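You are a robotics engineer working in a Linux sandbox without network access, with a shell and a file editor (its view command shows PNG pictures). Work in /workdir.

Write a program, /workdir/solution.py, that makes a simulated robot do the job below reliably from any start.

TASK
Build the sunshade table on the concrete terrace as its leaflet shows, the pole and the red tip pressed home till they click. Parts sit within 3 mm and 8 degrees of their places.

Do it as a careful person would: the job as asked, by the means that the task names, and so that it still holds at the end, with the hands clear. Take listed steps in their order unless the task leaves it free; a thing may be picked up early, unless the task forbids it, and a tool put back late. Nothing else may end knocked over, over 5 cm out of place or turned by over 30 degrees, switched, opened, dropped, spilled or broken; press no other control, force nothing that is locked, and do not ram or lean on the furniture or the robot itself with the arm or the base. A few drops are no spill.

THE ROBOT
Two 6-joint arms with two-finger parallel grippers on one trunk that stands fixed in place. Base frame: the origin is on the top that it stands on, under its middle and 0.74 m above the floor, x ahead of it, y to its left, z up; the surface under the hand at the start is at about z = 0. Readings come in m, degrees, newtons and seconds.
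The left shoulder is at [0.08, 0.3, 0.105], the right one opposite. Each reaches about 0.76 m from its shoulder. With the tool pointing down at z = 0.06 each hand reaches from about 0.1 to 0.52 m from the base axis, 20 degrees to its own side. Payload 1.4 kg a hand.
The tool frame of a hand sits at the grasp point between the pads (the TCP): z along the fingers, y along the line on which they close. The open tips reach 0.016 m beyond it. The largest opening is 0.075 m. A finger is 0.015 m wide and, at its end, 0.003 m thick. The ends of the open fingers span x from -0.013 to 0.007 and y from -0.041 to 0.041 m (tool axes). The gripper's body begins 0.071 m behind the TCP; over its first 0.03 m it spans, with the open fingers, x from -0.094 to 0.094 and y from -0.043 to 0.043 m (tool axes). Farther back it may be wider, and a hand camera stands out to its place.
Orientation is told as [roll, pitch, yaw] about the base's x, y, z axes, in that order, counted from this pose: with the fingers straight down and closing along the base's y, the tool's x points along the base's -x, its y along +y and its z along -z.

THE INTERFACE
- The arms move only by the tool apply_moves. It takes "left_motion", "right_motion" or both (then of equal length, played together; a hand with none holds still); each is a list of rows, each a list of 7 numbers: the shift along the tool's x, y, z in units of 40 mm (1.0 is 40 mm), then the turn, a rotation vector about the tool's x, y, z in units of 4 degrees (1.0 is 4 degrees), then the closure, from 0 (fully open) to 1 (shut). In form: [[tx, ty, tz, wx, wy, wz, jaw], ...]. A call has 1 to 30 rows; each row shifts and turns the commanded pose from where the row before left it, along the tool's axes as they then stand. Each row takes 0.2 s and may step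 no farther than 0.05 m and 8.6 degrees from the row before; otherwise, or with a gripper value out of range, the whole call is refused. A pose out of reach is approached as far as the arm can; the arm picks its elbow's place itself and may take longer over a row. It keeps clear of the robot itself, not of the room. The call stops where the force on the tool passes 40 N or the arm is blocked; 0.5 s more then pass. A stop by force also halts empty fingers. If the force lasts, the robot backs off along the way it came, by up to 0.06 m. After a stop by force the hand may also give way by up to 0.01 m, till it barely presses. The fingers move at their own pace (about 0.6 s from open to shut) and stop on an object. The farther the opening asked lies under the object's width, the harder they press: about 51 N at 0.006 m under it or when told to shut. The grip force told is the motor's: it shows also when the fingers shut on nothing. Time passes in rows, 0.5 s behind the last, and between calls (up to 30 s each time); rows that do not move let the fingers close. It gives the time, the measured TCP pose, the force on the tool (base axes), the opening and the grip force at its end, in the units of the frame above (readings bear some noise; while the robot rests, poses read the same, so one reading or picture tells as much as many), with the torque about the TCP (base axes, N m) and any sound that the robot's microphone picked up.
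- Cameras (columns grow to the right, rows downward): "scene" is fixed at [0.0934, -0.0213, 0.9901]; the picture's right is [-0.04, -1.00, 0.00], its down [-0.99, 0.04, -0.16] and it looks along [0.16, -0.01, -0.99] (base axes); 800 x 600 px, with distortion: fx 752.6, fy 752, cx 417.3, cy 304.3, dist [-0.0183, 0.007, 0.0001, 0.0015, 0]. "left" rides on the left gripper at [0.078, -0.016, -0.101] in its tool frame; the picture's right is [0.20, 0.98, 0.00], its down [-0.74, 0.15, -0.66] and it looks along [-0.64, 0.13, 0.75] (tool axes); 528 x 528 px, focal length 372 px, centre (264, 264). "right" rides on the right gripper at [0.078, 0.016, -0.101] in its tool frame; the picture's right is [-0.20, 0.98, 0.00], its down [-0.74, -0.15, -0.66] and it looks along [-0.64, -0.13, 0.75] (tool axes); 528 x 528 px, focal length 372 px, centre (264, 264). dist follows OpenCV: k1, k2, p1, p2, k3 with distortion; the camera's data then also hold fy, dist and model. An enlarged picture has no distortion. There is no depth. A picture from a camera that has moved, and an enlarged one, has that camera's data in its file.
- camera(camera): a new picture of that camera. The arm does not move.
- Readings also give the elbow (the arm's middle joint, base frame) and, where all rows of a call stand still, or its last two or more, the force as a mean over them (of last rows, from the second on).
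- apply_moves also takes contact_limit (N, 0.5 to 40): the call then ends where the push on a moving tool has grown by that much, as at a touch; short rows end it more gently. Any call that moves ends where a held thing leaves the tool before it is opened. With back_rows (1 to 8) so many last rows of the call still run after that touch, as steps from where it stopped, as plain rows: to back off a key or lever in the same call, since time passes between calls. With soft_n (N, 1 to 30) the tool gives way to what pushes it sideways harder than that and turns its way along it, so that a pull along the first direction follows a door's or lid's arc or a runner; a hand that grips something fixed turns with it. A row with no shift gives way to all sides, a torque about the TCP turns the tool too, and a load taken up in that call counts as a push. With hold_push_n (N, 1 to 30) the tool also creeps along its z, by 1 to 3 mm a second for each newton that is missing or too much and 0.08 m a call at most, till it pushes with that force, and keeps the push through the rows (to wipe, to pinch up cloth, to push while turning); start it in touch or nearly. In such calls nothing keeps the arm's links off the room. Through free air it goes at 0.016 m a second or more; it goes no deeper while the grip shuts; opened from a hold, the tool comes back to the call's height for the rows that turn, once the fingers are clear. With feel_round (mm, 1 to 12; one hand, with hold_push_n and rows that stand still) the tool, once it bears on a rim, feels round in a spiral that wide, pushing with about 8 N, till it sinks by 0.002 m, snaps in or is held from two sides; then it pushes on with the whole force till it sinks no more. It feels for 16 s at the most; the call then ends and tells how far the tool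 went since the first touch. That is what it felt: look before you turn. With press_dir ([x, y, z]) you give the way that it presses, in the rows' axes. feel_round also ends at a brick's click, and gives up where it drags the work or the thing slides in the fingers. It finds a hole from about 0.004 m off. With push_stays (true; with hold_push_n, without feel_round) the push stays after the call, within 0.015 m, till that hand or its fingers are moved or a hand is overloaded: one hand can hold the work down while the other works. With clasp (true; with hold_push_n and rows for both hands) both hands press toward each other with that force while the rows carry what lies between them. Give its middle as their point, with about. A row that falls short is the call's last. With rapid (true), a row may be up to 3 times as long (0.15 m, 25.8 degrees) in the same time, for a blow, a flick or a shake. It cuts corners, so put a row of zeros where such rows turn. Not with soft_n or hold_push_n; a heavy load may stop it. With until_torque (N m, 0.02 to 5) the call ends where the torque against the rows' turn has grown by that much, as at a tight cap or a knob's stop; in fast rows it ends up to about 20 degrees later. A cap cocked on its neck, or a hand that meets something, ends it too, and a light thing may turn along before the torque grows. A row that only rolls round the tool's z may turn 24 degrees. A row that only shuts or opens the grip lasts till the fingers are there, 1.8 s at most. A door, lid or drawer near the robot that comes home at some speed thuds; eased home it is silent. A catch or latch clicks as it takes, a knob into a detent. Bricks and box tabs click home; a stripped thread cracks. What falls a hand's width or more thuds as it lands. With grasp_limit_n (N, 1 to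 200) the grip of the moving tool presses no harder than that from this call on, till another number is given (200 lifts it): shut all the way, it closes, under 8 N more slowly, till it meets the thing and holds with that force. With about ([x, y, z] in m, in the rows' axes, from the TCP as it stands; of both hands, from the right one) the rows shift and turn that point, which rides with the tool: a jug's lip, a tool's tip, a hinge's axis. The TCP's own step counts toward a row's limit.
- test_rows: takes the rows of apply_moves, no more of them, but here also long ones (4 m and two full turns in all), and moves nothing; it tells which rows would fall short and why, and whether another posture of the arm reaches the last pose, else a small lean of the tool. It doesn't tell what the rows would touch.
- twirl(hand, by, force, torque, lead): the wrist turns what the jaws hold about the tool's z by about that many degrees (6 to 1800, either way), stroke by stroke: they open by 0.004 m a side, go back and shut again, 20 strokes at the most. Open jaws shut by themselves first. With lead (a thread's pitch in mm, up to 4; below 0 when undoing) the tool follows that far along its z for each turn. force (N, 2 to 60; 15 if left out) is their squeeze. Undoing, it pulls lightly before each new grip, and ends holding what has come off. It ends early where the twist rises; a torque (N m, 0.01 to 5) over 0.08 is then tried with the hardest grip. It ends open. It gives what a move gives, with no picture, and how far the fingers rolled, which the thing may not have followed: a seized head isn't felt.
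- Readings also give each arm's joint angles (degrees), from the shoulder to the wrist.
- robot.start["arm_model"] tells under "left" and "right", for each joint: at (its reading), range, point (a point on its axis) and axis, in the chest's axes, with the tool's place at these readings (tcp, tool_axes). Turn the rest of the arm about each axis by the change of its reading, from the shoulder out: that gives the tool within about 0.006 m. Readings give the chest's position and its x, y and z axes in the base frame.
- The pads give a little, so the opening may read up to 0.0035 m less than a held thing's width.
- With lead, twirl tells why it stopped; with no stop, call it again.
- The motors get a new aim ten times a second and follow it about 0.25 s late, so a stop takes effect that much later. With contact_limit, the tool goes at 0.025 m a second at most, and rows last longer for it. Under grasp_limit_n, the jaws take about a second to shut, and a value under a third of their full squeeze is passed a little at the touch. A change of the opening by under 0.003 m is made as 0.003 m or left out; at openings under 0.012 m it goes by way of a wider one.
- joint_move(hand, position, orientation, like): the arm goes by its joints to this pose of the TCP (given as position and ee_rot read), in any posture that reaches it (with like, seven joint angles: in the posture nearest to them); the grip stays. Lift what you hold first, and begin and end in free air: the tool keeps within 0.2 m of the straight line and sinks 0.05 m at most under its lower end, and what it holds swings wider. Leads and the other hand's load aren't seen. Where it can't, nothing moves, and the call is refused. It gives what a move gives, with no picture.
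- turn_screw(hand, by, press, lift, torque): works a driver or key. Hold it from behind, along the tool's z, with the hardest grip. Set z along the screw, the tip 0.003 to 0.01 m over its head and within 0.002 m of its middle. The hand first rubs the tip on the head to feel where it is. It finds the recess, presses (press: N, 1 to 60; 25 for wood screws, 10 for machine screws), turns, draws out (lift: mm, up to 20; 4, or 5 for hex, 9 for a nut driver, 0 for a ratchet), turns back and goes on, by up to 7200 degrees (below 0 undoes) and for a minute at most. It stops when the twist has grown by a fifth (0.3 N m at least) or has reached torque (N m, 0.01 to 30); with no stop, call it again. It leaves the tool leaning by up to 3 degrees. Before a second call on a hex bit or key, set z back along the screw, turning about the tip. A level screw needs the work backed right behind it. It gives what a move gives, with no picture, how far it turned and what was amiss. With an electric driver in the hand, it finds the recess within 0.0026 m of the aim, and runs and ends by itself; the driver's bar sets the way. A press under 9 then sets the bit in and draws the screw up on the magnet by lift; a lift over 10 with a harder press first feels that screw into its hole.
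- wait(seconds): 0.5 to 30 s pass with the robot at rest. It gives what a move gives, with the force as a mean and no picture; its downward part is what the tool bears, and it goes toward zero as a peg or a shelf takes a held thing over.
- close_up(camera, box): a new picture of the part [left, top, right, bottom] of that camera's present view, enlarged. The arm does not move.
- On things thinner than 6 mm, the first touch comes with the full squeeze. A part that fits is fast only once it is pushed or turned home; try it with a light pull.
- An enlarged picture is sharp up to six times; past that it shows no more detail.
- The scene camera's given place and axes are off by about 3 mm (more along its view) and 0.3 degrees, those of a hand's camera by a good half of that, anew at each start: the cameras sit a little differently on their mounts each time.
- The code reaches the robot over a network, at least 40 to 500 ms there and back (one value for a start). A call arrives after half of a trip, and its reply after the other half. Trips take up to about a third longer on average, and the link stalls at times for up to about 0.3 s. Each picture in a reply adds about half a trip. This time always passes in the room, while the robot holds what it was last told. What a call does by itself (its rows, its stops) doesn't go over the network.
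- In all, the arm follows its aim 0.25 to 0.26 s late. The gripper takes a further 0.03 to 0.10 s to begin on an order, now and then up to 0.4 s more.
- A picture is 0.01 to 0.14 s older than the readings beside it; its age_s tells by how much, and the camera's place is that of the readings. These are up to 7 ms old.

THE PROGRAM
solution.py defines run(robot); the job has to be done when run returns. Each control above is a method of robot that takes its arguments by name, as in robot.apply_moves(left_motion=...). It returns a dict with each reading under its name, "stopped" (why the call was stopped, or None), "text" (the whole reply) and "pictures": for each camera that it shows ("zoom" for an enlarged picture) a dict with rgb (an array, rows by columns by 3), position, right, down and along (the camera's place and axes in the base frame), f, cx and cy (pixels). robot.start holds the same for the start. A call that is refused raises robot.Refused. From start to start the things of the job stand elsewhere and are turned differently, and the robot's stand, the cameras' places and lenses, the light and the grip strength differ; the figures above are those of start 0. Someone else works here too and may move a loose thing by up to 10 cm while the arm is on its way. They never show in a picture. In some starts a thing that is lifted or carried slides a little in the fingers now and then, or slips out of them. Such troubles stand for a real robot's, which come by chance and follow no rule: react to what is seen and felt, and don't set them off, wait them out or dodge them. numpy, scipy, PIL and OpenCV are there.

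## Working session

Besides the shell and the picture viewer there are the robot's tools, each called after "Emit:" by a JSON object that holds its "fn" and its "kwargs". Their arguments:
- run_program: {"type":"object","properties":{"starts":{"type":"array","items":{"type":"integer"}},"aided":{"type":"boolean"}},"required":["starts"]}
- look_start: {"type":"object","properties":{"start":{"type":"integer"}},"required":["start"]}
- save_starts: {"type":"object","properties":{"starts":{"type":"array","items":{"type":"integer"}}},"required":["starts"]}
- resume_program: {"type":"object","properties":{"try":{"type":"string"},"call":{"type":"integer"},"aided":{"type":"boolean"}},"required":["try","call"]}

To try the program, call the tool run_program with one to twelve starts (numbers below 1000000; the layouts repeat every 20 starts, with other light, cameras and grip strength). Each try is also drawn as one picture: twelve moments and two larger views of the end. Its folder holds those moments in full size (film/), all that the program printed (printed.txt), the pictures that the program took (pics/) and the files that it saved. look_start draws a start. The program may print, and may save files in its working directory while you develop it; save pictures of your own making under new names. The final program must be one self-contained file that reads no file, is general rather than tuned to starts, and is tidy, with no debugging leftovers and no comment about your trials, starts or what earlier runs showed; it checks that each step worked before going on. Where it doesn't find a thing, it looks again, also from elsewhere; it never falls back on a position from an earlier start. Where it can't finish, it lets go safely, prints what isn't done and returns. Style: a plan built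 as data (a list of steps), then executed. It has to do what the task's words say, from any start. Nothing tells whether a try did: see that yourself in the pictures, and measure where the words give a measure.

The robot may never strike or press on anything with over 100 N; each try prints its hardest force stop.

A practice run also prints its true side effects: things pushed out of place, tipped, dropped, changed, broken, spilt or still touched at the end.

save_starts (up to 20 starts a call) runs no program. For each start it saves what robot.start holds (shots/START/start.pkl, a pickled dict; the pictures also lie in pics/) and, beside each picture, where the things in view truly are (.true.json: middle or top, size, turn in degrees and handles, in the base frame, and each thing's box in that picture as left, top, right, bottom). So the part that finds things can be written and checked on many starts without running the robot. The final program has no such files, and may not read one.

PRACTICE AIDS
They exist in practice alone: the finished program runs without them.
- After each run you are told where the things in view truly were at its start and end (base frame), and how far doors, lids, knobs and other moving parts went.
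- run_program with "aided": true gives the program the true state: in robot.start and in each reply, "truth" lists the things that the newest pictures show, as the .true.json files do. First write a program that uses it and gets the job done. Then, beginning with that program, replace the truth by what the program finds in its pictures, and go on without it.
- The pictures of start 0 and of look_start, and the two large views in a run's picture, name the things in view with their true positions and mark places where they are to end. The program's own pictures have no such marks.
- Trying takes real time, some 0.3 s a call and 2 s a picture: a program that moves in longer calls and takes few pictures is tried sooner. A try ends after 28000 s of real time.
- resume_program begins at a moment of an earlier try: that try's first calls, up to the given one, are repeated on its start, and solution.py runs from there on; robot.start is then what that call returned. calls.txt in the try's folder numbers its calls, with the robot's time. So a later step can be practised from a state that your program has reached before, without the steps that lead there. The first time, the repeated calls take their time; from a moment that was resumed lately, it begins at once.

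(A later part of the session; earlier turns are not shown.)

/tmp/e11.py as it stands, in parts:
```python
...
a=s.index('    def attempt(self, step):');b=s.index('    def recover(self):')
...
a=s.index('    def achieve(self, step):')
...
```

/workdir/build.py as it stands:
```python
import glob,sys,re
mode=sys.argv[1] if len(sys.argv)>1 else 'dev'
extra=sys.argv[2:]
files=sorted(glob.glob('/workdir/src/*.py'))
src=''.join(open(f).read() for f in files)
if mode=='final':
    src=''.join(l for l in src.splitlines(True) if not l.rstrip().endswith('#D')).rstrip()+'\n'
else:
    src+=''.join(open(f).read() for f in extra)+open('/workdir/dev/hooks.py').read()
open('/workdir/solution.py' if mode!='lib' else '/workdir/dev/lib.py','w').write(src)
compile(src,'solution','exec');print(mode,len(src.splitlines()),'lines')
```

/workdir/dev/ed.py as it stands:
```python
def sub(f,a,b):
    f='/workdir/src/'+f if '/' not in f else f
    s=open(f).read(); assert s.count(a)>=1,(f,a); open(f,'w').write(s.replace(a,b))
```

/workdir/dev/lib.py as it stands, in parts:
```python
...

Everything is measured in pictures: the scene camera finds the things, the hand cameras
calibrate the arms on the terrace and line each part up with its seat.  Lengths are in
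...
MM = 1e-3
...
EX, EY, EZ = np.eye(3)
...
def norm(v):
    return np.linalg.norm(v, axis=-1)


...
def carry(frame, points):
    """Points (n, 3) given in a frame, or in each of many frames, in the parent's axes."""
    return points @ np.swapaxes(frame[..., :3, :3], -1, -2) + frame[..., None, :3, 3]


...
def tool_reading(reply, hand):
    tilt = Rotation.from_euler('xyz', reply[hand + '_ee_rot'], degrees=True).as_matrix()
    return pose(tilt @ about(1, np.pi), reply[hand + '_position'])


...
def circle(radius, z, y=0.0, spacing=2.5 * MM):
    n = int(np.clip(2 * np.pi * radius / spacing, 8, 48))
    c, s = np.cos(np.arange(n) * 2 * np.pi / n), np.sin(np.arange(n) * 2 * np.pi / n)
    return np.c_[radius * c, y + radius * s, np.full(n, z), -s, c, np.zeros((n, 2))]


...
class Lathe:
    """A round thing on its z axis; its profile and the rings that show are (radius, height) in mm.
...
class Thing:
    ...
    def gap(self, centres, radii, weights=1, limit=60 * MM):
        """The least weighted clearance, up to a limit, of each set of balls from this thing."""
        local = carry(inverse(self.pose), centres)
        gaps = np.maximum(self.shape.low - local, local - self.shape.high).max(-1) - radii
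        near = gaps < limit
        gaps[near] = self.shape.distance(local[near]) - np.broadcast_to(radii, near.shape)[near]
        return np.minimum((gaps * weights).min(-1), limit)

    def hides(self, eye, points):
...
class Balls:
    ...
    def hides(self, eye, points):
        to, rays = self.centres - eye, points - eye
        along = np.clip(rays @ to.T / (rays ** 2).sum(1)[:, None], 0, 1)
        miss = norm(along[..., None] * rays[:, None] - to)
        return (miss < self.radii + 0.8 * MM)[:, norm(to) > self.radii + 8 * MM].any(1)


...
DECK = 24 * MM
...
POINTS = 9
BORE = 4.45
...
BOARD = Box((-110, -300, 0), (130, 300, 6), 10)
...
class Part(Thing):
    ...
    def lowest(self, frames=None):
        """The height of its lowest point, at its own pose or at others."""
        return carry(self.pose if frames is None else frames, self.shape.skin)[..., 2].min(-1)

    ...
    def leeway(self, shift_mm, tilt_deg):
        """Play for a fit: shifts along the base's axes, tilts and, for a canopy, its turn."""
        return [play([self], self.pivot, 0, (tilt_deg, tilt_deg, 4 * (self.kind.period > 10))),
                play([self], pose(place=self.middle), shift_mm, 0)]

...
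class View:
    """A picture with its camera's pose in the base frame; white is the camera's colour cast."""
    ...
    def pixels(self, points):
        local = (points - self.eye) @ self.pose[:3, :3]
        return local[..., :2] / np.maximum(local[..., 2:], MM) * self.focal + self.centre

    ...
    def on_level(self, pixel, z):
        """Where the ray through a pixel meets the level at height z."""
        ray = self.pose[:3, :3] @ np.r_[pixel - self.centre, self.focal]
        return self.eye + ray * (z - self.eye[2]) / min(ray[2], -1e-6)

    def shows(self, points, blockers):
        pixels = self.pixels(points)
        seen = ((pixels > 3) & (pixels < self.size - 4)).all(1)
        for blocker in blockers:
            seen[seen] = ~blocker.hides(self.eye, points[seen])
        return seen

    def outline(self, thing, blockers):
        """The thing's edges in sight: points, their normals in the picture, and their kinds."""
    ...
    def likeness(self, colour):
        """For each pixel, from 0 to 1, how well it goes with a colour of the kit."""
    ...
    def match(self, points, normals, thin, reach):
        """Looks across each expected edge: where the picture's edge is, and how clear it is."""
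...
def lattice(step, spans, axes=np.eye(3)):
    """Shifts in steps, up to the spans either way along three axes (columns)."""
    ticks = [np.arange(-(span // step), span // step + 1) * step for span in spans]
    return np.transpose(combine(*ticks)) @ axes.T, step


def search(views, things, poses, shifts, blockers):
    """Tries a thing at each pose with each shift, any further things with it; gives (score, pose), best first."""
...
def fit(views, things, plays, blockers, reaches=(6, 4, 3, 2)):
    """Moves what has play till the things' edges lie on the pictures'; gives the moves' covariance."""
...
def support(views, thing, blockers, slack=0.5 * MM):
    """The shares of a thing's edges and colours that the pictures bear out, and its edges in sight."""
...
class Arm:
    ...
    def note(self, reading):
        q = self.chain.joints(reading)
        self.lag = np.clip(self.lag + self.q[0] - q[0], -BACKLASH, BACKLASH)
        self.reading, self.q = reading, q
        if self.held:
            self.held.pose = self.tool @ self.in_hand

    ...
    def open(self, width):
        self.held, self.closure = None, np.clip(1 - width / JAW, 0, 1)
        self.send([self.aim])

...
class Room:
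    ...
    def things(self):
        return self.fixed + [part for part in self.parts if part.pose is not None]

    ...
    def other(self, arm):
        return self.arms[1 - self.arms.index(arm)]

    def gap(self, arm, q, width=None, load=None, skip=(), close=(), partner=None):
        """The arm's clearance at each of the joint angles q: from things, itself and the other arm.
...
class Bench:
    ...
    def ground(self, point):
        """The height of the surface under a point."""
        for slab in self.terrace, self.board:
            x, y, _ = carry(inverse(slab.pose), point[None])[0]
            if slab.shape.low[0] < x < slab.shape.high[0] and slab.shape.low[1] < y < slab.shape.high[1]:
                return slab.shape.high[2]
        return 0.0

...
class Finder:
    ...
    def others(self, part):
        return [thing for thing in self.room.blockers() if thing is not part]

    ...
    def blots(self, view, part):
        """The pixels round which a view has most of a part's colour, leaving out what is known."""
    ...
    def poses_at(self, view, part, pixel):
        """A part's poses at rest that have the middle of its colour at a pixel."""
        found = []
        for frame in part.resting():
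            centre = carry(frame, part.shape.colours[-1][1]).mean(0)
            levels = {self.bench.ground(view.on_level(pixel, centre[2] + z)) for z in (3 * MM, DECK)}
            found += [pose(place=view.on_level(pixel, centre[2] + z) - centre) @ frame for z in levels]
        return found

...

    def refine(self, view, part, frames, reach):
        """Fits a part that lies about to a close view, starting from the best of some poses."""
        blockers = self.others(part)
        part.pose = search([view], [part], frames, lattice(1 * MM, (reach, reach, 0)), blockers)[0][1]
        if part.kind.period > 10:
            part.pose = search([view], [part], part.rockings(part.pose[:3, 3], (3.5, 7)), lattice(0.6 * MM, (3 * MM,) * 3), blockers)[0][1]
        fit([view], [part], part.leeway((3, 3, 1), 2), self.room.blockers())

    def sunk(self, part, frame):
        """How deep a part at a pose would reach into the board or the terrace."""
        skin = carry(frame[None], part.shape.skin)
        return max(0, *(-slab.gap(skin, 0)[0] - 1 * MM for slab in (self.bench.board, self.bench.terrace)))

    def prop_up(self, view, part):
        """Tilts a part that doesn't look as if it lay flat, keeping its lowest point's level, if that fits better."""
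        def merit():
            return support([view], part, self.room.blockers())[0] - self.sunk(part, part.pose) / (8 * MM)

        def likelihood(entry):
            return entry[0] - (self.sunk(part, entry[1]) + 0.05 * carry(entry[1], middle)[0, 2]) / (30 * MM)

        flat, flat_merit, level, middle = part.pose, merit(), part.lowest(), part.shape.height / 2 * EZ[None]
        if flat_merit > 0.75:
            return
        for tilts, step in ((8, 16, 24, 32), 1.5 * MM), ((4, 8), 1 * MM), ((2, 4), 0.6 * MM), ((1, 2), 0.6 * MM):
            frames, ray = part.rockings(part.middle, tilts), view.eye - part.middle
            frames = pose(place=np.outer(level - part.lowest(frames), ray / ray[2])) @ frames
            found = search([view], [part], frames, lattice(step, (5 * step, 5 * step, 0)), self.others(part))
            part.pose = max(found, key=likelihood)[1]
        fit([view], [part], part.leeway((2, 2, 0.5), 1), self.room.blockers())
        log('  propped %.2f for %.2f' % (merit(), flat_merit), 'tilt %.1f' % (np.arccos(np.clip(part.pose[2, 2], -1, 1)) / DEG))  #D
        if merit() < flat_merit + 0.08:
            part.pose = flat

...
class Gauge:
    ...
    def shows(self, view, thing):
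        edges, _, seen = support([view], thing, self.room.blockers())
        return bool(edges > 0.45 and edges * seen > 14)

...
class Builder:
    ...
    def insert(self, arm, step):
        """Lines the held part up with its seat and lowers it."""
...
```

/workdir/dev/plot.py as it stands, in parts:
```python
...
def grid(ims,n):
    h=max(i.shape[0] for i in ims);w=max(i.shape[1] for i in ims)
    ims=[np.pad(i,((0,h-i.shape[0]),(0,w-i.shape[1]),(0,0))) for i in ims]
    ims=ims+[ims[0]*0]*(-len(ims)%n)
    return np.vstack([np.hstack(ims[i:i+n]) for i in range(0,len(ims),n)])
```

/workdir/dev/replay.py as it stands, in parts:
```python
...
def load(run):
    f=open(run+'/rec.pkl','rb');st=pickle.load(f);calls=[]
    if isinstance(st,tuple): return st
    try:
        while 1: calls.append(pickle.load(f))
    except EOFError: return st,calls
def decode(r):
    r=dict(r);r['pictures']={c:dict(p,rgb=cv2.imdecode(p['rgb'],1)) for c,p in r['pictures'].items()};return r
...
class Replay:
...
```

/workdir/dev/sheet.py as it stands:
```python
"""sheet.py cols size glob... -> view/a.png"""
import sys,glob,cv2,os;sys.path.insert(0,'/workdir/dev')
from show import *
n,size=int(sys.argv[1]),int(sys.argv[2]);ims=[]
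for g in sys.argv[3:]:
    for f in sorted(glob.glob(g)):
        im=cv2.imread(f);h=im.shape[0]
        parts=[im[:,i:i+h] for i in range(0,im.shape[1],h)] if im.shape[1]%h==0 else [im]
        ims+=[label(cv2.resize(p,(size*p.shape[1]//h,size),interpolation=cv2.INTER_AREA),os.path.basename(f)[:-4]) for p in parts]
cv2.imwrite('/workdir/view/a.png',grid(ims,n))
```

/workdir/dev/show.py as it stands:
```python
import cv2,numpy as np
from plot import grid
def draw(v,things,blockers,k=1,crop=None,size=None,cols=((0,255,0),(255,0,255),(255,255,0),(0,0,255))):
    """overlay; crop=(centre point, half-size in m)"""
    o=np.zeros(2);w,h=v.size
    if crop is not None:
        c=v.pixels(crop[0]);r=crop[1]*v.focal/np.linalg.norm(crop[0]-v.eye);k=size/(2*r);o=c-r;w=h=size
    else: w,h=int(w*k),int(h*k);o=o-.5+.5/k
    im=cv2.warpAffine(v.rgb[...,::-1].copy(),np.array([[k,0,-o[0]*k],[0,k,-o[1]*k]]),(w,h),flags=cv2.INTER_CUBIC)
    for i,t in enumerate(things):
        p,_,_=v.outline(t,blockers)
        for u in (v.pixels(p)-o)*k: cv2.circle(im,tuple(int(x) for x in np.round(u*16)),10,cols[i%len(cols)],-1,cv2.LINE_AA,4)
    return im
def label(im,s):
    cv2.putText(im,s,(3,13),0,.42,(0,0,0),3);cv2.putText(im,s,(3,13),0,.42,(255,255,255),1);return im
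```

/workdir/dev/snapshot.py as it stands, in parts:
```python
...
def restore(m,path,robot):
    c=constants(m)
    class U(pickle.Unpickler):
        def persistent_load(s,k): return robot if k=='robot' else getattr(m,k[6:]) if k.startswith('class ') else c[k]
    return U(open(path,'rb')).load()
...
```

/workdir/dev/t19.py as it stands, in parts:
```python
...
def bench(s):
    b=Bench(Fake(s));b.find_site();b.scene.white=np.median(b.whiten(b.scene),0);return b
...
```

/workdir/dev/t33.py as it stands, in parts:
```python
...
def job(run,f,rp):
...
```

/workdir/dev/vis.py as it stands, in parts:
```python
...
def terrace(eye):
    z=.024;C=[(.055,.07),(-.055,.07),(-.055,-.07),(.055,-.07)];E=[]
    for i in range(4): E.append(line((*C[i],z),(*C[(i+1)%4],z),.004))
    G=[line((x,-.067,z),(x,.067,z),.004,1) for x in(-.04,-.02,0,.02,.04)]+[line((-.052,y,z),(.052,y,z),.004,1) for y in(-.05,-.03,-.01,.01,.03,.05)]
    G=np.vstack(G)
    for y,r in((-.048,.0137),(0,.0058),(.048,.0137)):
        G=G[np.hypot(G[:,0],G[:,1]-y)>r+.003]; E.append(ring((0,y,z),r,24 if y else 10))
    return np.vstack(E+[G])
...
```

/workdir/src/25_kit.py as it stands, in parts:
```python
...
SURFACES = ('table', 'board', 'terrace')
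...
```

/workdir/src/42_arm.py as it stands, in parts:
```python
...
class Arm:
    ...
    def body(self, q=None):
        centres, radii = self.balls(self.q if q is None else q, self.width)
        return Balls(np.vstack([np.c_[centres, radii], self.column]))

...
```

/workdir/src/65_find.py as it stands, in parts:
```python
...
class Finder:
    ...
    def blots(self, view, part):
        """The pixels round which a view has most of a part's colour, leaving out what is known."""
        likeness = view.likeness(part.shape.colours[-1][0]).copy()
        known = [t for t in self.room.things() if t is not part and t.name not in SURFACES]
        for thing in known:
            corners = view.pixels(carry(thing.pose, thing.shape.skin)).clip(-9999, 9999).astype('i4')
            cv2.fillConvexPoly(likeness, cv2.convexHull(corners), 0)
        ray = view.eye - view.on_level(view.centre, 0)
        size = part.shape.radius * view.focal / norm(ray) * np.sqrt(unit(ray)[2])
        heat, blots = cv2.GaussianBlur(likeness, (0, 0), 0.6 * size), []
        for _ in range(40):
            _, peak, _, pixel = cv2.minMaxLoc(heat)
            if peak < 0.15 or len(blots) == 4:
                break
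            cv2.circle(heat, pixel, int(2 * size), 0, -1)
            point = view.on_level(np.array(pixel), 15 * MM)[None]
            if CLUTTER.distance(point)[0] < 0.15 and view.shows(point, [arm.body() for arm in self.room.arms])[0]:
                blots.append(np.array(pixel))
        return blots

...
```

```bash
cd /workdir; python3 - <<'EOF'
import sys;sys.path.insert(0,'dev')
from replay import *
st,c=load('runs/021_start6')
print([ (i,x[0]) for i,x in enumerate(c) if 420<i<520 and x[0]=='camera' and x[1]['camera']=='scene'])
print([t for t in c[430][2]['truth'] if 'pole' in t['name'] or 'terrace' in t['name']])
EOF
LOSE=bamboo SNAP=1 python3 dev/t33.py runs/021_start6:0505 2>&1 | cut -c1-150;  python3 dev/sheet.py 5 300 'view/snap/*'
```

```text
[(430, 'camera'), (436, 'camera'), (443, 'camera'), (512, 'camera'), (518, 'camera')]
[{'name': 'bamboo pole', 'centre': [0.243, -0.017, 0.028], 'size': [0.008, 0.008, 0.147], 'yaw': -146.0, 'tilt': 90, 'foot_top_z': [0.022, 0.034]}, {'name': 'concrete terrace', 'centre': [0.23, 0.02, 0.015], 'size': [0.14, 0.11, 0.018], 'yaw': -90.0, 'tilt': 0, 'foot_top_z': [0.006, 0.024]}]
== runs/021_start6 505
[513] terrace [ 0. -0.  0.] -0.0 deg 0.94 440
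[513]   support bamboo pole 0.01 0.87 201
      (cut)
[513]   propped 0.08 for 0.18 tilt 82.4
[513]   support bamboo pole 0.18 0.99 218
[513]   support bamboo pole 0.89 0.87 181
[513]   at bamboo pole [ 12.8 -36.9  27.9] tilt 90.1 err [-0.3  0.  -0.1] true tilt 90
50 s
```

View /workdir/view/a.png

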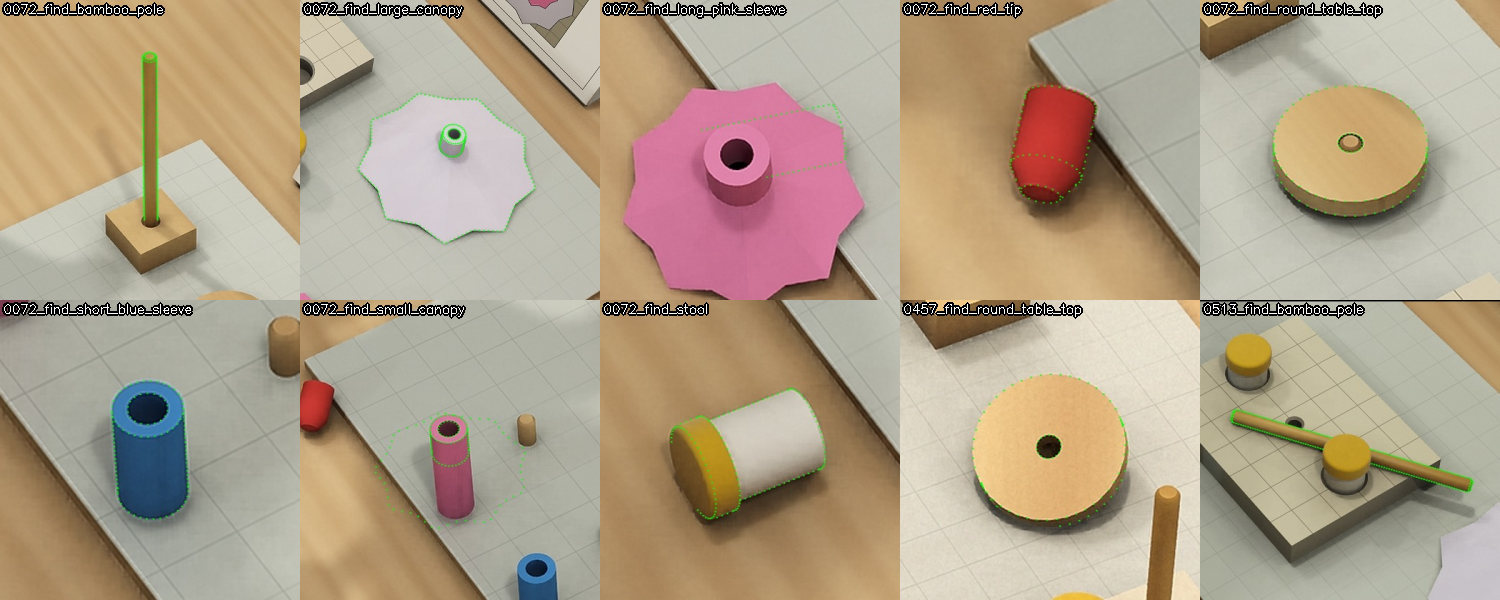

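```bash
cd /workdir; cat > /tmp/t.py <<'EOF'
import sys,glob,os,time;sys.path.insert(0,'dev')
import lib,snapshot
from lib import *
from replay import *
rp=Replay('runs/021_start17');b,_=snapshot.restore(lib,'runs/021_start17/state/0070_attempt.pkl',rp)
j=next(k for k in range(70,200) if rp.calls[k][0]=='camera')
v=View(decode(rp.calls[j][2])['pictures']['scene'],b.bench.scene.pose,b.bench.scene.white)
p=b.room.parts[7];print(p.name,b.finder.blots(v,p),[t for t in rp.calls[j][2]['truth'] if 'small' in t['name']])
cv2.imwrite('view/a.png',np.hstack([v.rgb[...,::-1],np.repeat((v.likeness('pink')*255).astype('u1')[...,None],3,2)]))
EOF
python3 /tmp/t.py; grep -n "small canopy" runs/021_start17/log.txt | head -12
```

```text
small canopy [array([352, 274])] [{'name': 'small canopy', 'centre': [0.157, -0.244, 0.018], 'size': [0.066, 0.067, 0.028], 'yaw': -2.0, 'tilt': 8, 'foot_top_z': [0.0, 0.037]}]
28:[75 45s]   support small canopy 0.60 0.39 143
29:[75 45s]   MISSING small canopy
49:[89 63s]   support small canopy 0.57 0.38 143
50:[89 63s]   MISSING small canopy
56:[96 68s]   support small canopy 0.58 0.39 143
57:[96 68s]   MISSING small canopy
62:[103 72s]   MISSING small canopy
64:[109 73s]   MISSING small canopy
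66:[114 76s]   support small canopy 0.27 0.27 112
67:[114 76s]   MISSING small canopy
70:[119 78s]   MISSING small canopy
71:[126 79s]   support small canopy 0.00 0.95 0
```

View /workdir/view/a.png

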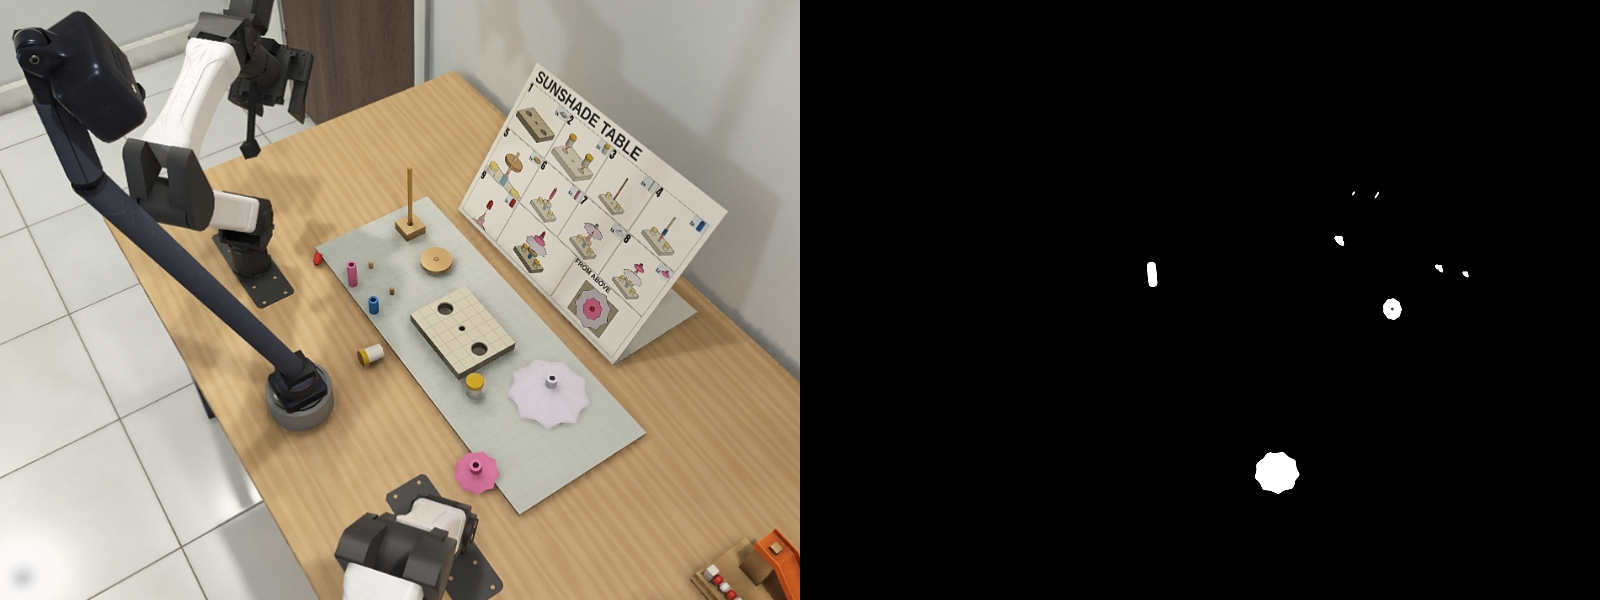

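```bash
cd /workdir; cat > /tmp/e14.py <<'EOF'
import sys;sys.path.insert(0,'/workdir/dev')
from ed import sub
F='src/65_find.py'
sub(F,'''        known = [t for t in self.room.things() if t is not part and t.name not in SURFACES]
        for thing in known:
            corners = view.pixels(carry(thing.pose, thing.shape.skin)).clip(-9999, 9999).astype('i4')
            cv2.fillConvexPoly(likeness, cv2.convexHull(corners), 0)
''','''        for other in self.room.parts:
            if other is not part and other.pose is not None:
                corners = view.pixels(carry(other.pose, other.shape.skin)).clip(-9999, 9999).astype('i4')
                cv2.fillConvexPoly(likeness, cv2.convexHull(corners), 0)
        blockers = [b for b in self.room.blockers() if b not in self.room.parts and b is not self.bench.terrace]
''')
sub(F,"view.shows(point, [arm.body() for arm in self.room.arms])[0]","view.shows(point, blockers)[0]")
EOF
python3 /tmp/e14.py; python3 build.py lib; python3 /tmp/t.py; for s in 17 12 2 18 14 15 6 1; do python3 dev/t33.py runs/021_start$s 2>&1 | grep -v "support\|cut\|terrace" | cut -c1-110; done
```

```text
lib 2156 lines
small canopy [array([352, 274])] [{'name': 'small canopy', 'centre': [0.157, -0.244, 0.018], 'size': [0.066, 0.067, 0.028], 'yaw': -2.0, 'tilt': 8, 'foot_top_z': [0.0, 0.037]}]
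== runs/021_start17 70
[72]   propped 0.70 for 0.70 tilt 0.0
[72]   at large canopy [  48.6 -166.3   29.7] tilt 0.0 
[72]   propped 0.59 for 0.60 tilt 1.1
[72]   MISSING small canopy
[72]   at round table top [ 49.9 150.   15.1] tilt 0.1 
[72]   at stool [ -48.4 -102.3   24.6] tilt 1.1 
[72]   at stool [-146.9   42.8   13.2] tilt 84.5 
[72]   at short blue sleeve [-95.  120.2  21. ] tilt 0.1 
[72]   propped 0.41 for 0.25 tilt 80.4
[72]   propped 0.43 for 0.26 tilt 81.1
[72]   propped 0.33 for 0.45 tilt 101.9
[72]   propped 0.31 for 0.41 tilt 90.7
[72]   MISSING long pink sleeve
[72]   propped 0.81 for 0.60 tilt 105.3
[72]   at red tip [-120.7  270.5    7.5] tilt 105.3 
[72]   at bamboo pole [ 55.1 242.2  83.4] tilt 0.3 
32 s
== runs/021_start12 67
[68]   propped 0.70 for 0.70 tilt 0.3
[68]   at large canopy [  88.7 -206.7   28.2] tilt 0.3 
[68]   propped 0.56 for 0.56 tilt 0.3
[68]   at small canopy [ -45.3 -294.2   21.9] tilt 0.3 
[68]   at round table top [ 50.  150.   15.1] tilt 0.6 
[68]   at stool [ -43.  -186.9   24.5] tilt 0.7 
[68]   at stool [-100.   140.9   24.5] tilt 0.4 
[68]   at short blue sleeve [ 91.  319.5   8. ] tilt 89.6 
[68]   at long pink sleeve [  5. 295.  31.] tilt 0.2 
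[68]   at red tip [-79.8 221.   13. ] tilt 88.8 
[68]   at bamboo pole [ 55.  242.1  83.4] tilt 0.2 
19 s
== runs/021_start2 87
[89]   propped 0.69 for 0.69 tilt 0.1
[89]   at large canopy [  49.6 -165.3   27.6] tilt 0.1 
[89]   propped 0.57 for 0.57 tilt 0.2
[89]   propped 0.44 for 0.44 tilt 1.6
[89]   at small canopy [  67.6 -293.2   20.7] tilt 0.2 
[89]   at round table top [ 50.1 150.1  15.1] tilt 0.2 
[89]   at stool [-89.2  14.8  24.5] tilt 1.0 
[89]   propped 0.71 for 0.71 tilt 0.9
[89]   at stool [-105.   172.8   18.6] tilt 0.9 
[89]   at short blue sleeve [ 35.9 315.1  14.9] tilt 0.1 
[89]   at long pink sleeve [-124.3  244.    25. ] tilt 0.0 
[89]   at red tip [-126.4  -47.6    7. ] tilt 89.6 
[89]   at bamboo pole [ 54.9 242.1  83.4] tilt 0.2 
25 s
== runs/021_start18 77
[78]   propped 0.71 for 0.71 tilt 0.3
[78]   at large canopy [  48.9 -163.5   28.6] tilt 0.3 err [-1.2  3.5  1.6] true tilt 0
[78]   propped 0.54 for 0.54 tilt 0.3
[78]   propped 0.53 for 0.52 tilt 0.4
[78]   at small canopy [-108.5 -257.7   21.3] tilt 0.2 err [0.4 1.3 1.3] true tilt 0
[78]   at round table top [ 49.8 150.2  15.3] tilt 0.2 err [-0.1  0.2  0.3] true tilt 0
[78]   at stool [-102.1 -123.7   24.4] tilt 1.3 err [-0.1  0.4 -0.6] true tilt 0
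[78]   at stool [-131.3  -20.5   13.2] tilt 83.9 err [0.7 0.6 0.2] true tilt 86
[78]   at short blue sleeve [ -4.9 121.   20.9] tilt 0.1 err [ 0.2  0.  -0.1] true tilt 0
[78]   at long pink sleeve [-71.9 286.1  31. ] tilt 0.0 err [ 0.1  0.1 -0. ] true tilt 0
[78]   at red tip [  5.2 208.6  13. ] tilt 89.5 err [ 0.3  0.6 -0. ] true tilt 90
[78]   at bamboo pole [ 55.4 241.9  83.5] tilt 0.1 err [ 0.5 -0.1 -0.5] true tilt 0
23 s
== runs/021_start14 75
[76]   propped 0.72 for 0.72 tilt 0.3
[76]   at large canopy [  50.9 -194.7   28.5] tilt 0.3 err [-0.2  2.3  1.5] true tilt 0
[76]   propped 0.67 for 0.66 tilt 2.7
[76]   propped 0.63 for 0.41 tilt 0.8
[76]   at small canopy [ -92.5 -275.6   19.4] tilt 2.6 err [ 1.4  0.5 -0.6] true tilt 2
[76]   at round table top [ 49.9 150.2  15.1] tilt 0.2 err [-0.   0.2  0.1] true tilt 0
[76]   propped 0.70 for 0.70 tilt 0.8
[76]   at stool [-104.5   -3.8   18.7] tilt 0.8 err [ 2.5 -2.7 -6.3] true tilt 0
[76]   at stool [-124.2 -110.7   18.5] tilt 1.3 err [-0.2  0.4 -0.5] true tilt 0
[76]   at short blue sleeve [-103.1  132.2   20.9] tilt 0.1 err [-0.   0.2 -0.1] true tilt 0
[76]   at long pink sleeve [-94.1 312.2  25. ] tilt 0.1 err [0.  0.3 0. ] true tilt 0
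[76]   at red tip [-13.8 195.4  13. ] tilt 88.9 err [0.3 0.4 0. ] true tilt 90
[76]   at bamboo pole [ 55.4 242.1  83.5] tilt 0.2 err [ 0.5  0.1 -0.5] true tilt 0
22 s
== runs/021_start15 67
[68]   propped 0.68 for 0.68 tilt 0.2
[68]   at large canopy [  49.7 -165.4   27.5] tilt 0.2 
[68]   propped 0.54 for 0.60 tilt 8.8
[68]   propped 0.48 for 0.37 tilt 0.8
[68]   at small canopy [ -91.9 -291.9   20.3] tilt 9.5 
[68]   at round table top [ 50.  150.   15.1] tilt 0.1 
[68]   propped 0.72 for 0.71 tilt 0.7
[68]   at stool [-102.1  -46.5   18.6] tilt 0.5 
[68]   at stool [-136.8   48.9   13.1] tilt 85.3 
[68]   at short blue sleeve [102.  295.1  21. ] tilt 0.3 
[68]   at long pink sleeve [-69.9 294.1  31. ] tilt 0.1 
[68]   propped 0.54 for 0.53 tilt 89.6
[68]   propped 0.56 for 0.54 tilt 89.6
[68]   propped 0.56 for 0.54 tilt 89.6
[68]   propped 0.55 for 0.54 tilt 89.6
[68]   at red tip [-106.6  196.6    7.1] tilt 90.4 
[68]   at bamboo pole [ 55.1 242.2  83.4] tilt 0.2 
32 s
== runs/021_start6 72
[73]   propped 0.69 for 0.69 tilt 0.1
[73]   at large canopy [  49.3 -165.5   28.1] tilt 0.1 err [-0.8  1.5  1.1] true tilt 0
[73]   propped 0.55 for 0.55 tilt 0.1
[73]   propped 0.39 for 0.39 tilt 1.7
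[73]   at small canopy [  -4.  -297.    20.3] tilt 0.1 err [0.7 0.1 0.3] true tilt 0
[73]   at round table top [ 49.8 149.8  15.2] tilt 0.1 err [-0.1 -0.2  0.2] true tilt 0
[73]   at stool [ -85.9 -230.9   24.6] tilt 1.1 err [-0.1  0.1 -0.4] true tilt 0
[73]   at stool [-97.1 -78.1  24.5] tilt 0.8 err [-0.1  0.  -0.5] true tilt 0
[73]   at short blue sleeve [ -1.1 275.1  20.8] tilt 0.4 err [ 0.2  0.1 -0.2] true tilt 0
[73]   at long pink sleeve [-118.8   32.    24.9] tilt 0.1 err [ 0.2  0.1 -0.1] true tilt 0
[73]   at red tip [139.8 266.7   7. ] tilt 89.4 err [ 0.  -0.4  0. ] true tilt 90
[73]   at bamboo pole [ 55.2 242.3  83.5] tilt 0.1 err [ 0.4  0.3 -0.5] true tilt 0
19 s
== runs/021_start1 69
[70]   propped 0.70 for 0.70 tilt 0.0
[70]   at large canopy [  49.6 -164.6   28.1] tilt 0.1 
[70]   propped 0.53 for 0.50 tilt 0.2
[70]   at small canopy [  49.  -299.2   18.7] tilt 1.4 
[70]   at round table top [ 49.9 149.9  15.2] tilt 0.4 
[70]   at stool [-95.9 121.   24.5] tilt 0.3 
[70]   propped 0.65 for 0.71 tilt 88.9
[70]   at stool [-138.4  -38.6   13.1] tilt 86.6 
[70]   at short blue sleeve [-80.9  45.   21. ] tilt 0.2 
[70]   at long pink sleeve [-74.8 167.   31. ] tilt 0.1 
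[70]   propped 0.67 for 0.74 tilt 65.3
[70]   at red tip [-89.3 258.5  13. ] tilt 90.2 
[70]   at bamboo pole [ 55.4 242.1  83.4] tilt 0.2 
17 s
```

```bash
cd /workdir; cat > /tmp/e15.py <<'EOF'
import sys;sys.path.insert(0,'/workdir/dev')
from ed import sub
F='src/65_find.py'
sub(F,"for z in (3 * MM, DECK)}","for z in (0, BOARD.high[2], DECK)}")
sub(F,'''    def refine(self, view, part, frames, reach):
        """Fits a part that lies about to a close view, starting from the best of some poses."""
        blockers = self.others(part)
        part.pose = search([view], [part], frames, lattice(1 * MM, (reach, reach, 0)), blockers)[0][1]
''','''    def sunk(self, part, frame):
        """How deep a part at a pose would reach into the board or the terrace."""
        skin = carry(frame[None], part.shape.skin)
        return max(0, *(-slab.gap(skin, 0)[0] - 1 * MM for slab in (self.bench.board, self.bench.terrace)))

    def likeliest(self, view, part, frames, step, reach):
        """Of some poses with level shifts, the one that best matches a view and is neither sunk nor aloft."""
        def likelihood(entry):
            score, frame = entry
            middle = carry(frame, part.shape.height / 2 * EZ[None])[0]
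            aloft = max(0, part.lowest(frame) - self.bench.ground(middle))
            return score - (self.sunk(part, frame) + 0.3 * aloft + 0.05 * middle[2]) / (30 * MM)

        return max(search([view], [part], frames, lattice(step, (reach, reach, 0)), self.others(part)), key=likelihood)[1]

    def refine(self, view, part, frames, reach):
        """Fits a part that lies about to a close view, starting from the best of some poses."""
        blockers = self.others(part)
        part.pose = self.likeliest(view, part, frames, 1 * MM, reach)
''')
s=open(F).read()
a=s.rindex('    def sunk(self');b=s.index('    def prop_up')
open(F,'w').write(s[:a]+s[b:])
sub(F,'''        def likelihood(entry):
            return entry[0] - (self.sunk(part, entry[1]) + 0.05 * carry(entry[1], middle)[0, 2]) / (30 * MM)

        flat, flat_merit, level, middle = part.pose, merit(), part.lowest(), part.shape.height / 2 * EZ[None]
''','''        flat, flat_merit, level = part.pose, merit(), part.lowest()
''')
sub(F,'''            found = search([view], [part], frames, lattice(step, (5 * step, 5 * step, 0)), self.others(part))
            part.pose = max(found, key=likelihood)[1]
''','''            part.pose = self.likeliest(view, part, frames, step, 5 * step)
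''')
EOF
python3 /tmp/e15.py; python3 build.py lib; cat >> /tmp/t.py <<'EOF'
for k in range(70,j):
    if rp.calls[k][0]=='apply_moves':
        for a in b.room.arms: a.note(tool_reading(rp.calls[k][2],a.hand))
pt=v.on_level(np.array([476,472]),.015)[None]
print(pt,[(getattr(t,'name','arm'),t.hides(v.eye,pt)) for t in b.room.blockers()],v.eye)
EOF
python3 /tmp/t.py; cat > /tmp/t2.py <<'EOF'
import sys;sys.path.insert(0,'dev')
sys.argv=['x']
import t33,lib
from lib import *
from show import *
ims=[]
def snap(tag,views,things,blockers,crop=None):
    if 'canopy' not in tag: return
    v=views[0];t=things[0];pts,n,thin=v.outline(t,blockers)
    allowed=np.maximum(.8,.0005*v.focal/norm(pts-v.eye));seen,m=v.match(pts,n,thin,int(np.median(allowed))+2)
    ok=np.minimum(2*m,1)*(norm(seen-v.pixels(pts))<allowed)
    if ok.mean()<.5: return
    size=500;c=v.pixels(t.middle);r=(t.shape.radius+.004)*v.focal/norm(t.middle-v.eye);k=size/(2*r);o=c-r
    im=cv2.warpAffine(v.rgb[...,::-1].copy(),np.array([[k,0,-o[0]*k],[0,k,-o[1]*k]]),(size,size),flags=cv2.INTER_CUBIC)
    for u,g in zip((v.pixels(pts)-o)*k,ok): cv2.circle(im,tuple(int(x) for x in np.round(u*16)),24,(0,255,0) if g>.7 else (255,0,0) if g>.1 else (0,0,0),-1,cv2.LINE_AA,4)
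    ims.append(im)
lib.snap=snap;lib.log=lambda *a:None
for s in 12,6,1:
    run='runs/021_start%d'%s;t33.job(run,sorted(t33.glob.glob(run+'/state/*_attempt.pkl'))[0],t33.Replay(run))
cv2.imwrite('view/a.png',grid(ims,3))
EOF
python3 /tmp/t2.py
```

```text
lib 2162 lines
small canopy [array([352, 274])] [{'name': 'small canopy', 'centre': [0.157, -0.244, 0.018], 'size': [0.066, 0.067, 0.028], 'yaw': -2.0, 'tilt': 8, 'foot_top_z': [0.0, 0.037]}]
[[ 0.1 -0.3  0. ]] [('terrace', array([False])), ('board', array([False])), ('leaflet', array([False])), ('table', array([False])), ('stand', array([False])), ('poolside', array([False])), ('other leaflet', array([False])), ('peg', array([False])), ('peg', array([False])), ('peg', array([False])), ('arm', array([False])), ('arm', array([ True]))] [-0.2 -0.7  1.1]
== runs/021_start12 67
17 s
== runs/021_start6 72
21 s
== runs/021_start1 69
16 s
```

View /workdir/view/a.png

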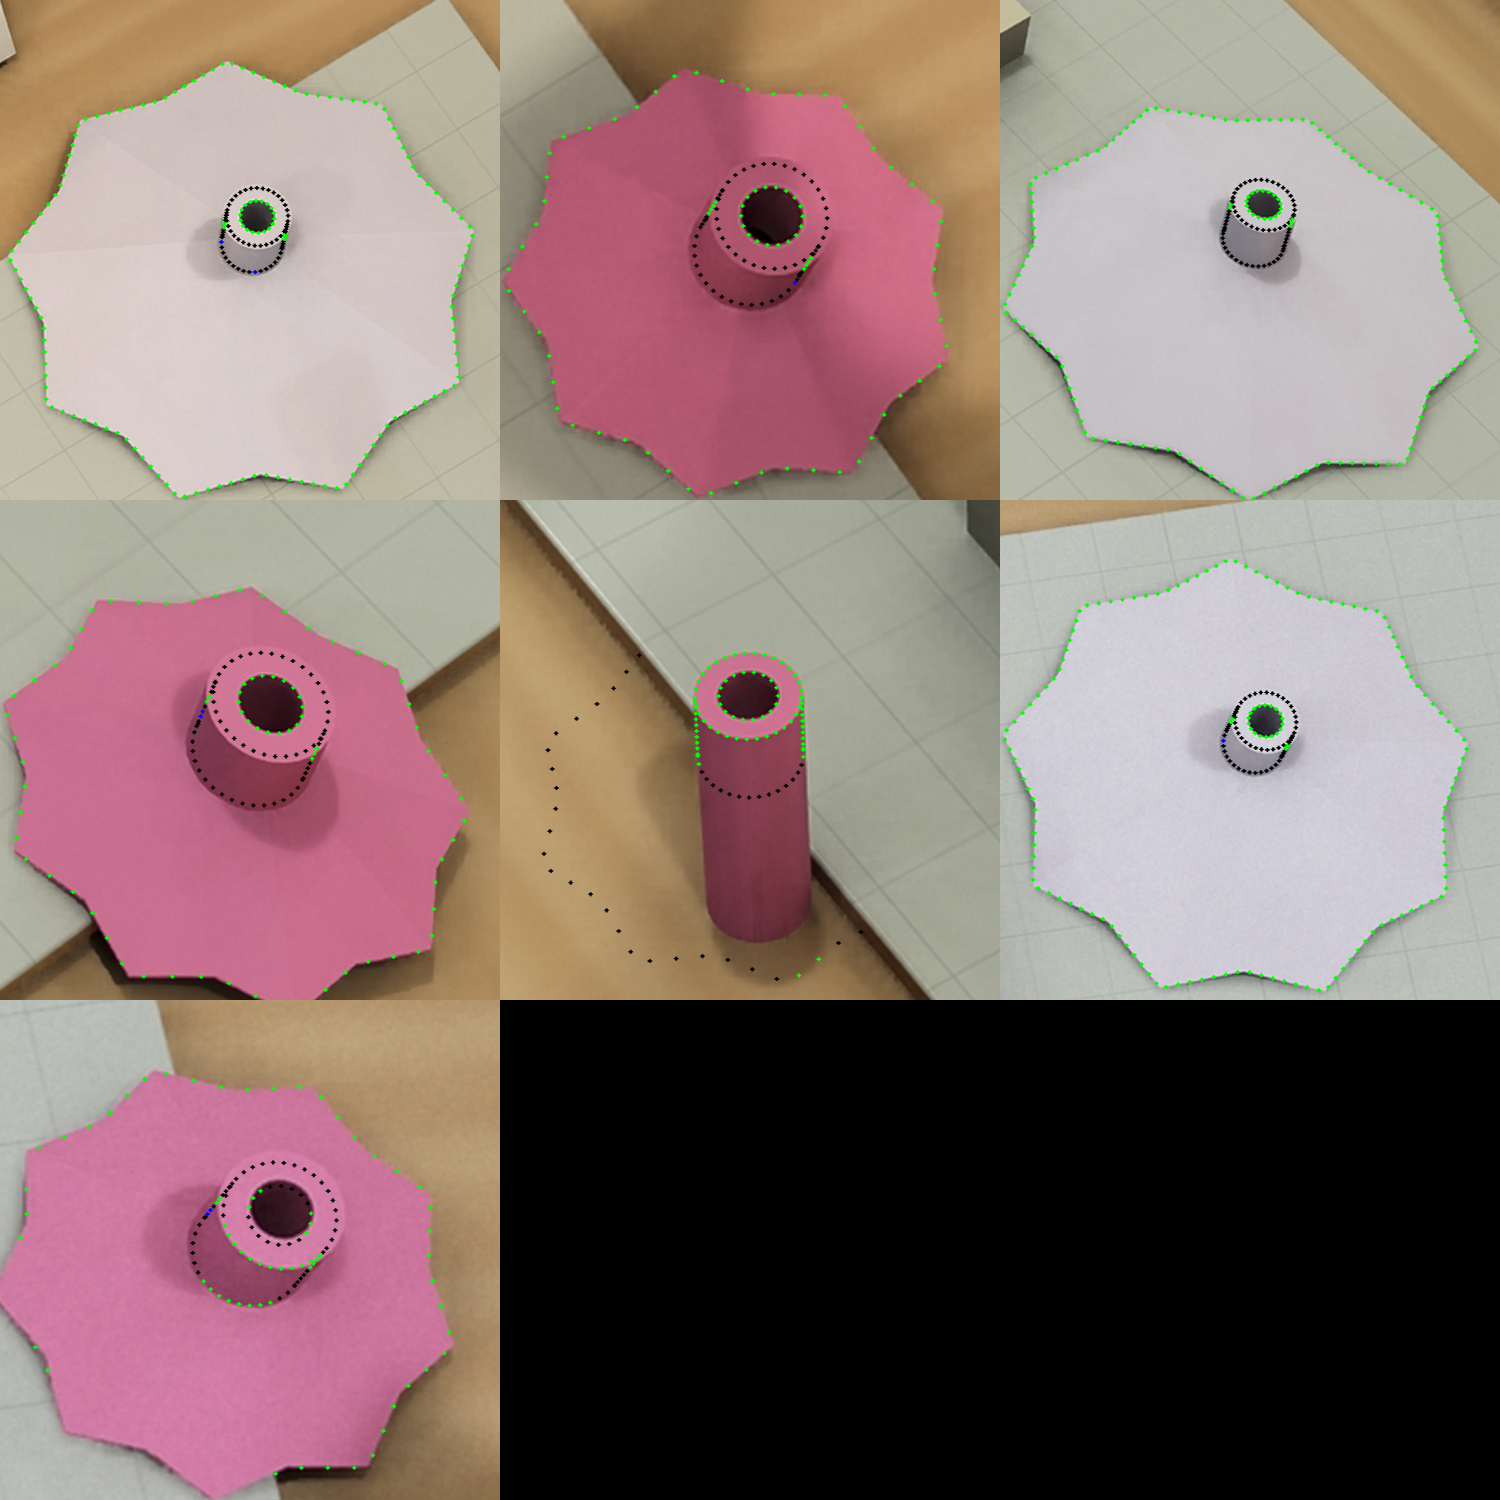

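```bash
cd /workdir; grep -h -A1 "relook" runs/021_start*/log.txt | grep -c canopy; grep -h -B1 "gripped" runs/021_start*/log.txt | grep -A1 "canopy" | grep gripped | awk '{print $6}' | sort | uniq -c | tr '\n' ' '; echo;  grep -h -B1 "gripped" runs/021_start*/log.txt | grep -A1 "sleeve" | grep gripped | awk '{print $6}' | sort | uniq -c | tr '\n' ' '
cat > /tmp/t2.py <<'EOF'
import sys;sys.path.insert(0,'dev')
sys.argv=['x']
import t33,lib
from lib import *
S=[]
def snap(tag,views,things,blockers,crop=None):
    if 'canopy' in tag and support(views,things[0],blockers)[0]>.5 and support(views,things[0],blockers)[1]>.8: S.append((views[0],things[0],things[0].pose,[b for b in blockers if b is not things[0]]))
lib.snap=snap;lib.log=lambda *a:None
for s in 12,6,1,2,18,14,15:
    run='runs/021_start%d'%s;t33.job(run,sorted(t33.glob.glob(run+'/state/*_attempt.pkl'))[0],t33.Replay(run))
def canopy(radius, notch_height, shoulder, height, hub):
    angles = np.arange(2 * POINTS) * np.pi / POINTS
    radii = np.tile([radius, 0.87 * radius], POINTS)
    star = np.c_[radii * np.cos(angles), radii * np.sin(angles), np.tile([0.7, notch_height], POINTS)]
    return Lathe([(radius, 0.5), (0.87 * radius, notch_height - 0.3), (hub, shoulder), (hub, height)],
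                 [(hub, shoulder), (hub, height), (BORE, height)], [('pink', 3, height + 1)], star)
for name,base in ('large',(64,3.4,25.4,42)),('small',(34,2,13,28)):
  for hub in 8.5,8.8,9,9.2:
   for dh,ds in (0,0),(0,-.6),(0,.6),(-.7,-.7),(.7,.7):
    out=[]
    for v,p,fr,bl in S:
        if name in p.name:
            old=p.shape;p.shape=canopy(base[0],base[1],base[2]+ds,base[3]+dh,hub);p.pose=fr
            fit([v],[p],p.leeway((3,3,1),2),bl+[p]);out.append((support([v],p,bl+[p],.25*MM)[0],p.lowest()/MM));p.shape=old
    print(name,hub,dh,ds,np.mean(out,0)*[100,1],len(out))
EOF
python3 /tmp/t2.py | grep -v "==\| s$"
```

```text
21
      1 16.2       1 16.3       1 16.4       1 16.5       3 16.9       2 17.0       2 17.1       4 17.2       2 17.3       2 17.4       1 17.5 
      1 14.2       5 14.3       1 14.5       2 14.6       1 14.7       2 15.0       6 15.1       2 15.2       1 15.3 large 8.5 0 0 [74.4  6.7] 7
large 8.5 0 -0.6 [78.2  6.9] 7
large 8.5 0 0.6 [71.3  6.8] 7
large 8.5 -0.7 -0.7 [74.5  6.9] 7
large 8.5 0.7 0.7 [67.5  6.8] 7
large 8.8 0 0 [90.3  6.7] 7
large 8.8 0 -0.6 [90.1  7. ] 7
large 8.8 0 0.6 [84.2  6.7] 7
large 8.8 -0.7 -0.7 [80.5  7.2] 7
large 8.8 0.7 0.7 [88.   6.4] 7
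large 9 0 0 [90.6  7.3] 7
large 9 0 -0.6 [87.5  7.4] 7
large 9 0 0.6 [89.7  7. ] 7
large 9 -0.7 -0.7 [81.   7.5] 7
large 9 0.7 0.7 [91.1  6.7] 7
large 9.2 0 0 [87.1  7.6] 7
large 9.2 0 -0.6 [79.9  7.5] 7
large 9.2 0 0.6 [87.4  7.3] 7
large 9.2 -0.7 -0.7 [75.7  7.5] 7
large 9.2 0.7 0.7 [87.4  7.2] 7
small 8.5 0 0 [61.2  5.7] 7
small 8.5 0 -0.6 [62.1  5.8] 7
small 8.5 0 0.6 [54.8  5.7] 7
small 8.5 -0.7 -0.7 [61.1  5.8] 7
small 8.5 0.7 0.7 [55.6  5.6] 7
small 8.8 0 0 [89.5  5.8] 7
small 8.8 0 -0.6 [86.   5.8] 7
small 8.8 0 0.6 [85.1  5.7] 7
small 8.8 -0.7 -0.7 [81.6  5.9] 7
small 8.8 0.7 0.7 [91.2  5.4] 7
small 9 0 0 [90.6  6. ] 7
small 9 0 -0.6 [82.9  6. ] 7
small 9 0 0.6 [92.   5.9] 7
small 9 -0.7 -0.7 [84.3  5.9] 7
small 9 0.7 0.7 [93.1  5.7] 7
small 9.2 0 0 [79.5  6.1] 7
small 9.2 0 -0.6 [72.4  6.1] 7
small 9.2 0 0.6 [85.4  6.1] 7
small 9.2 -0.7 -0.7 [71.7  6. ] 7
small 9.2 0.7 0.7 [83.  6.] 7
```

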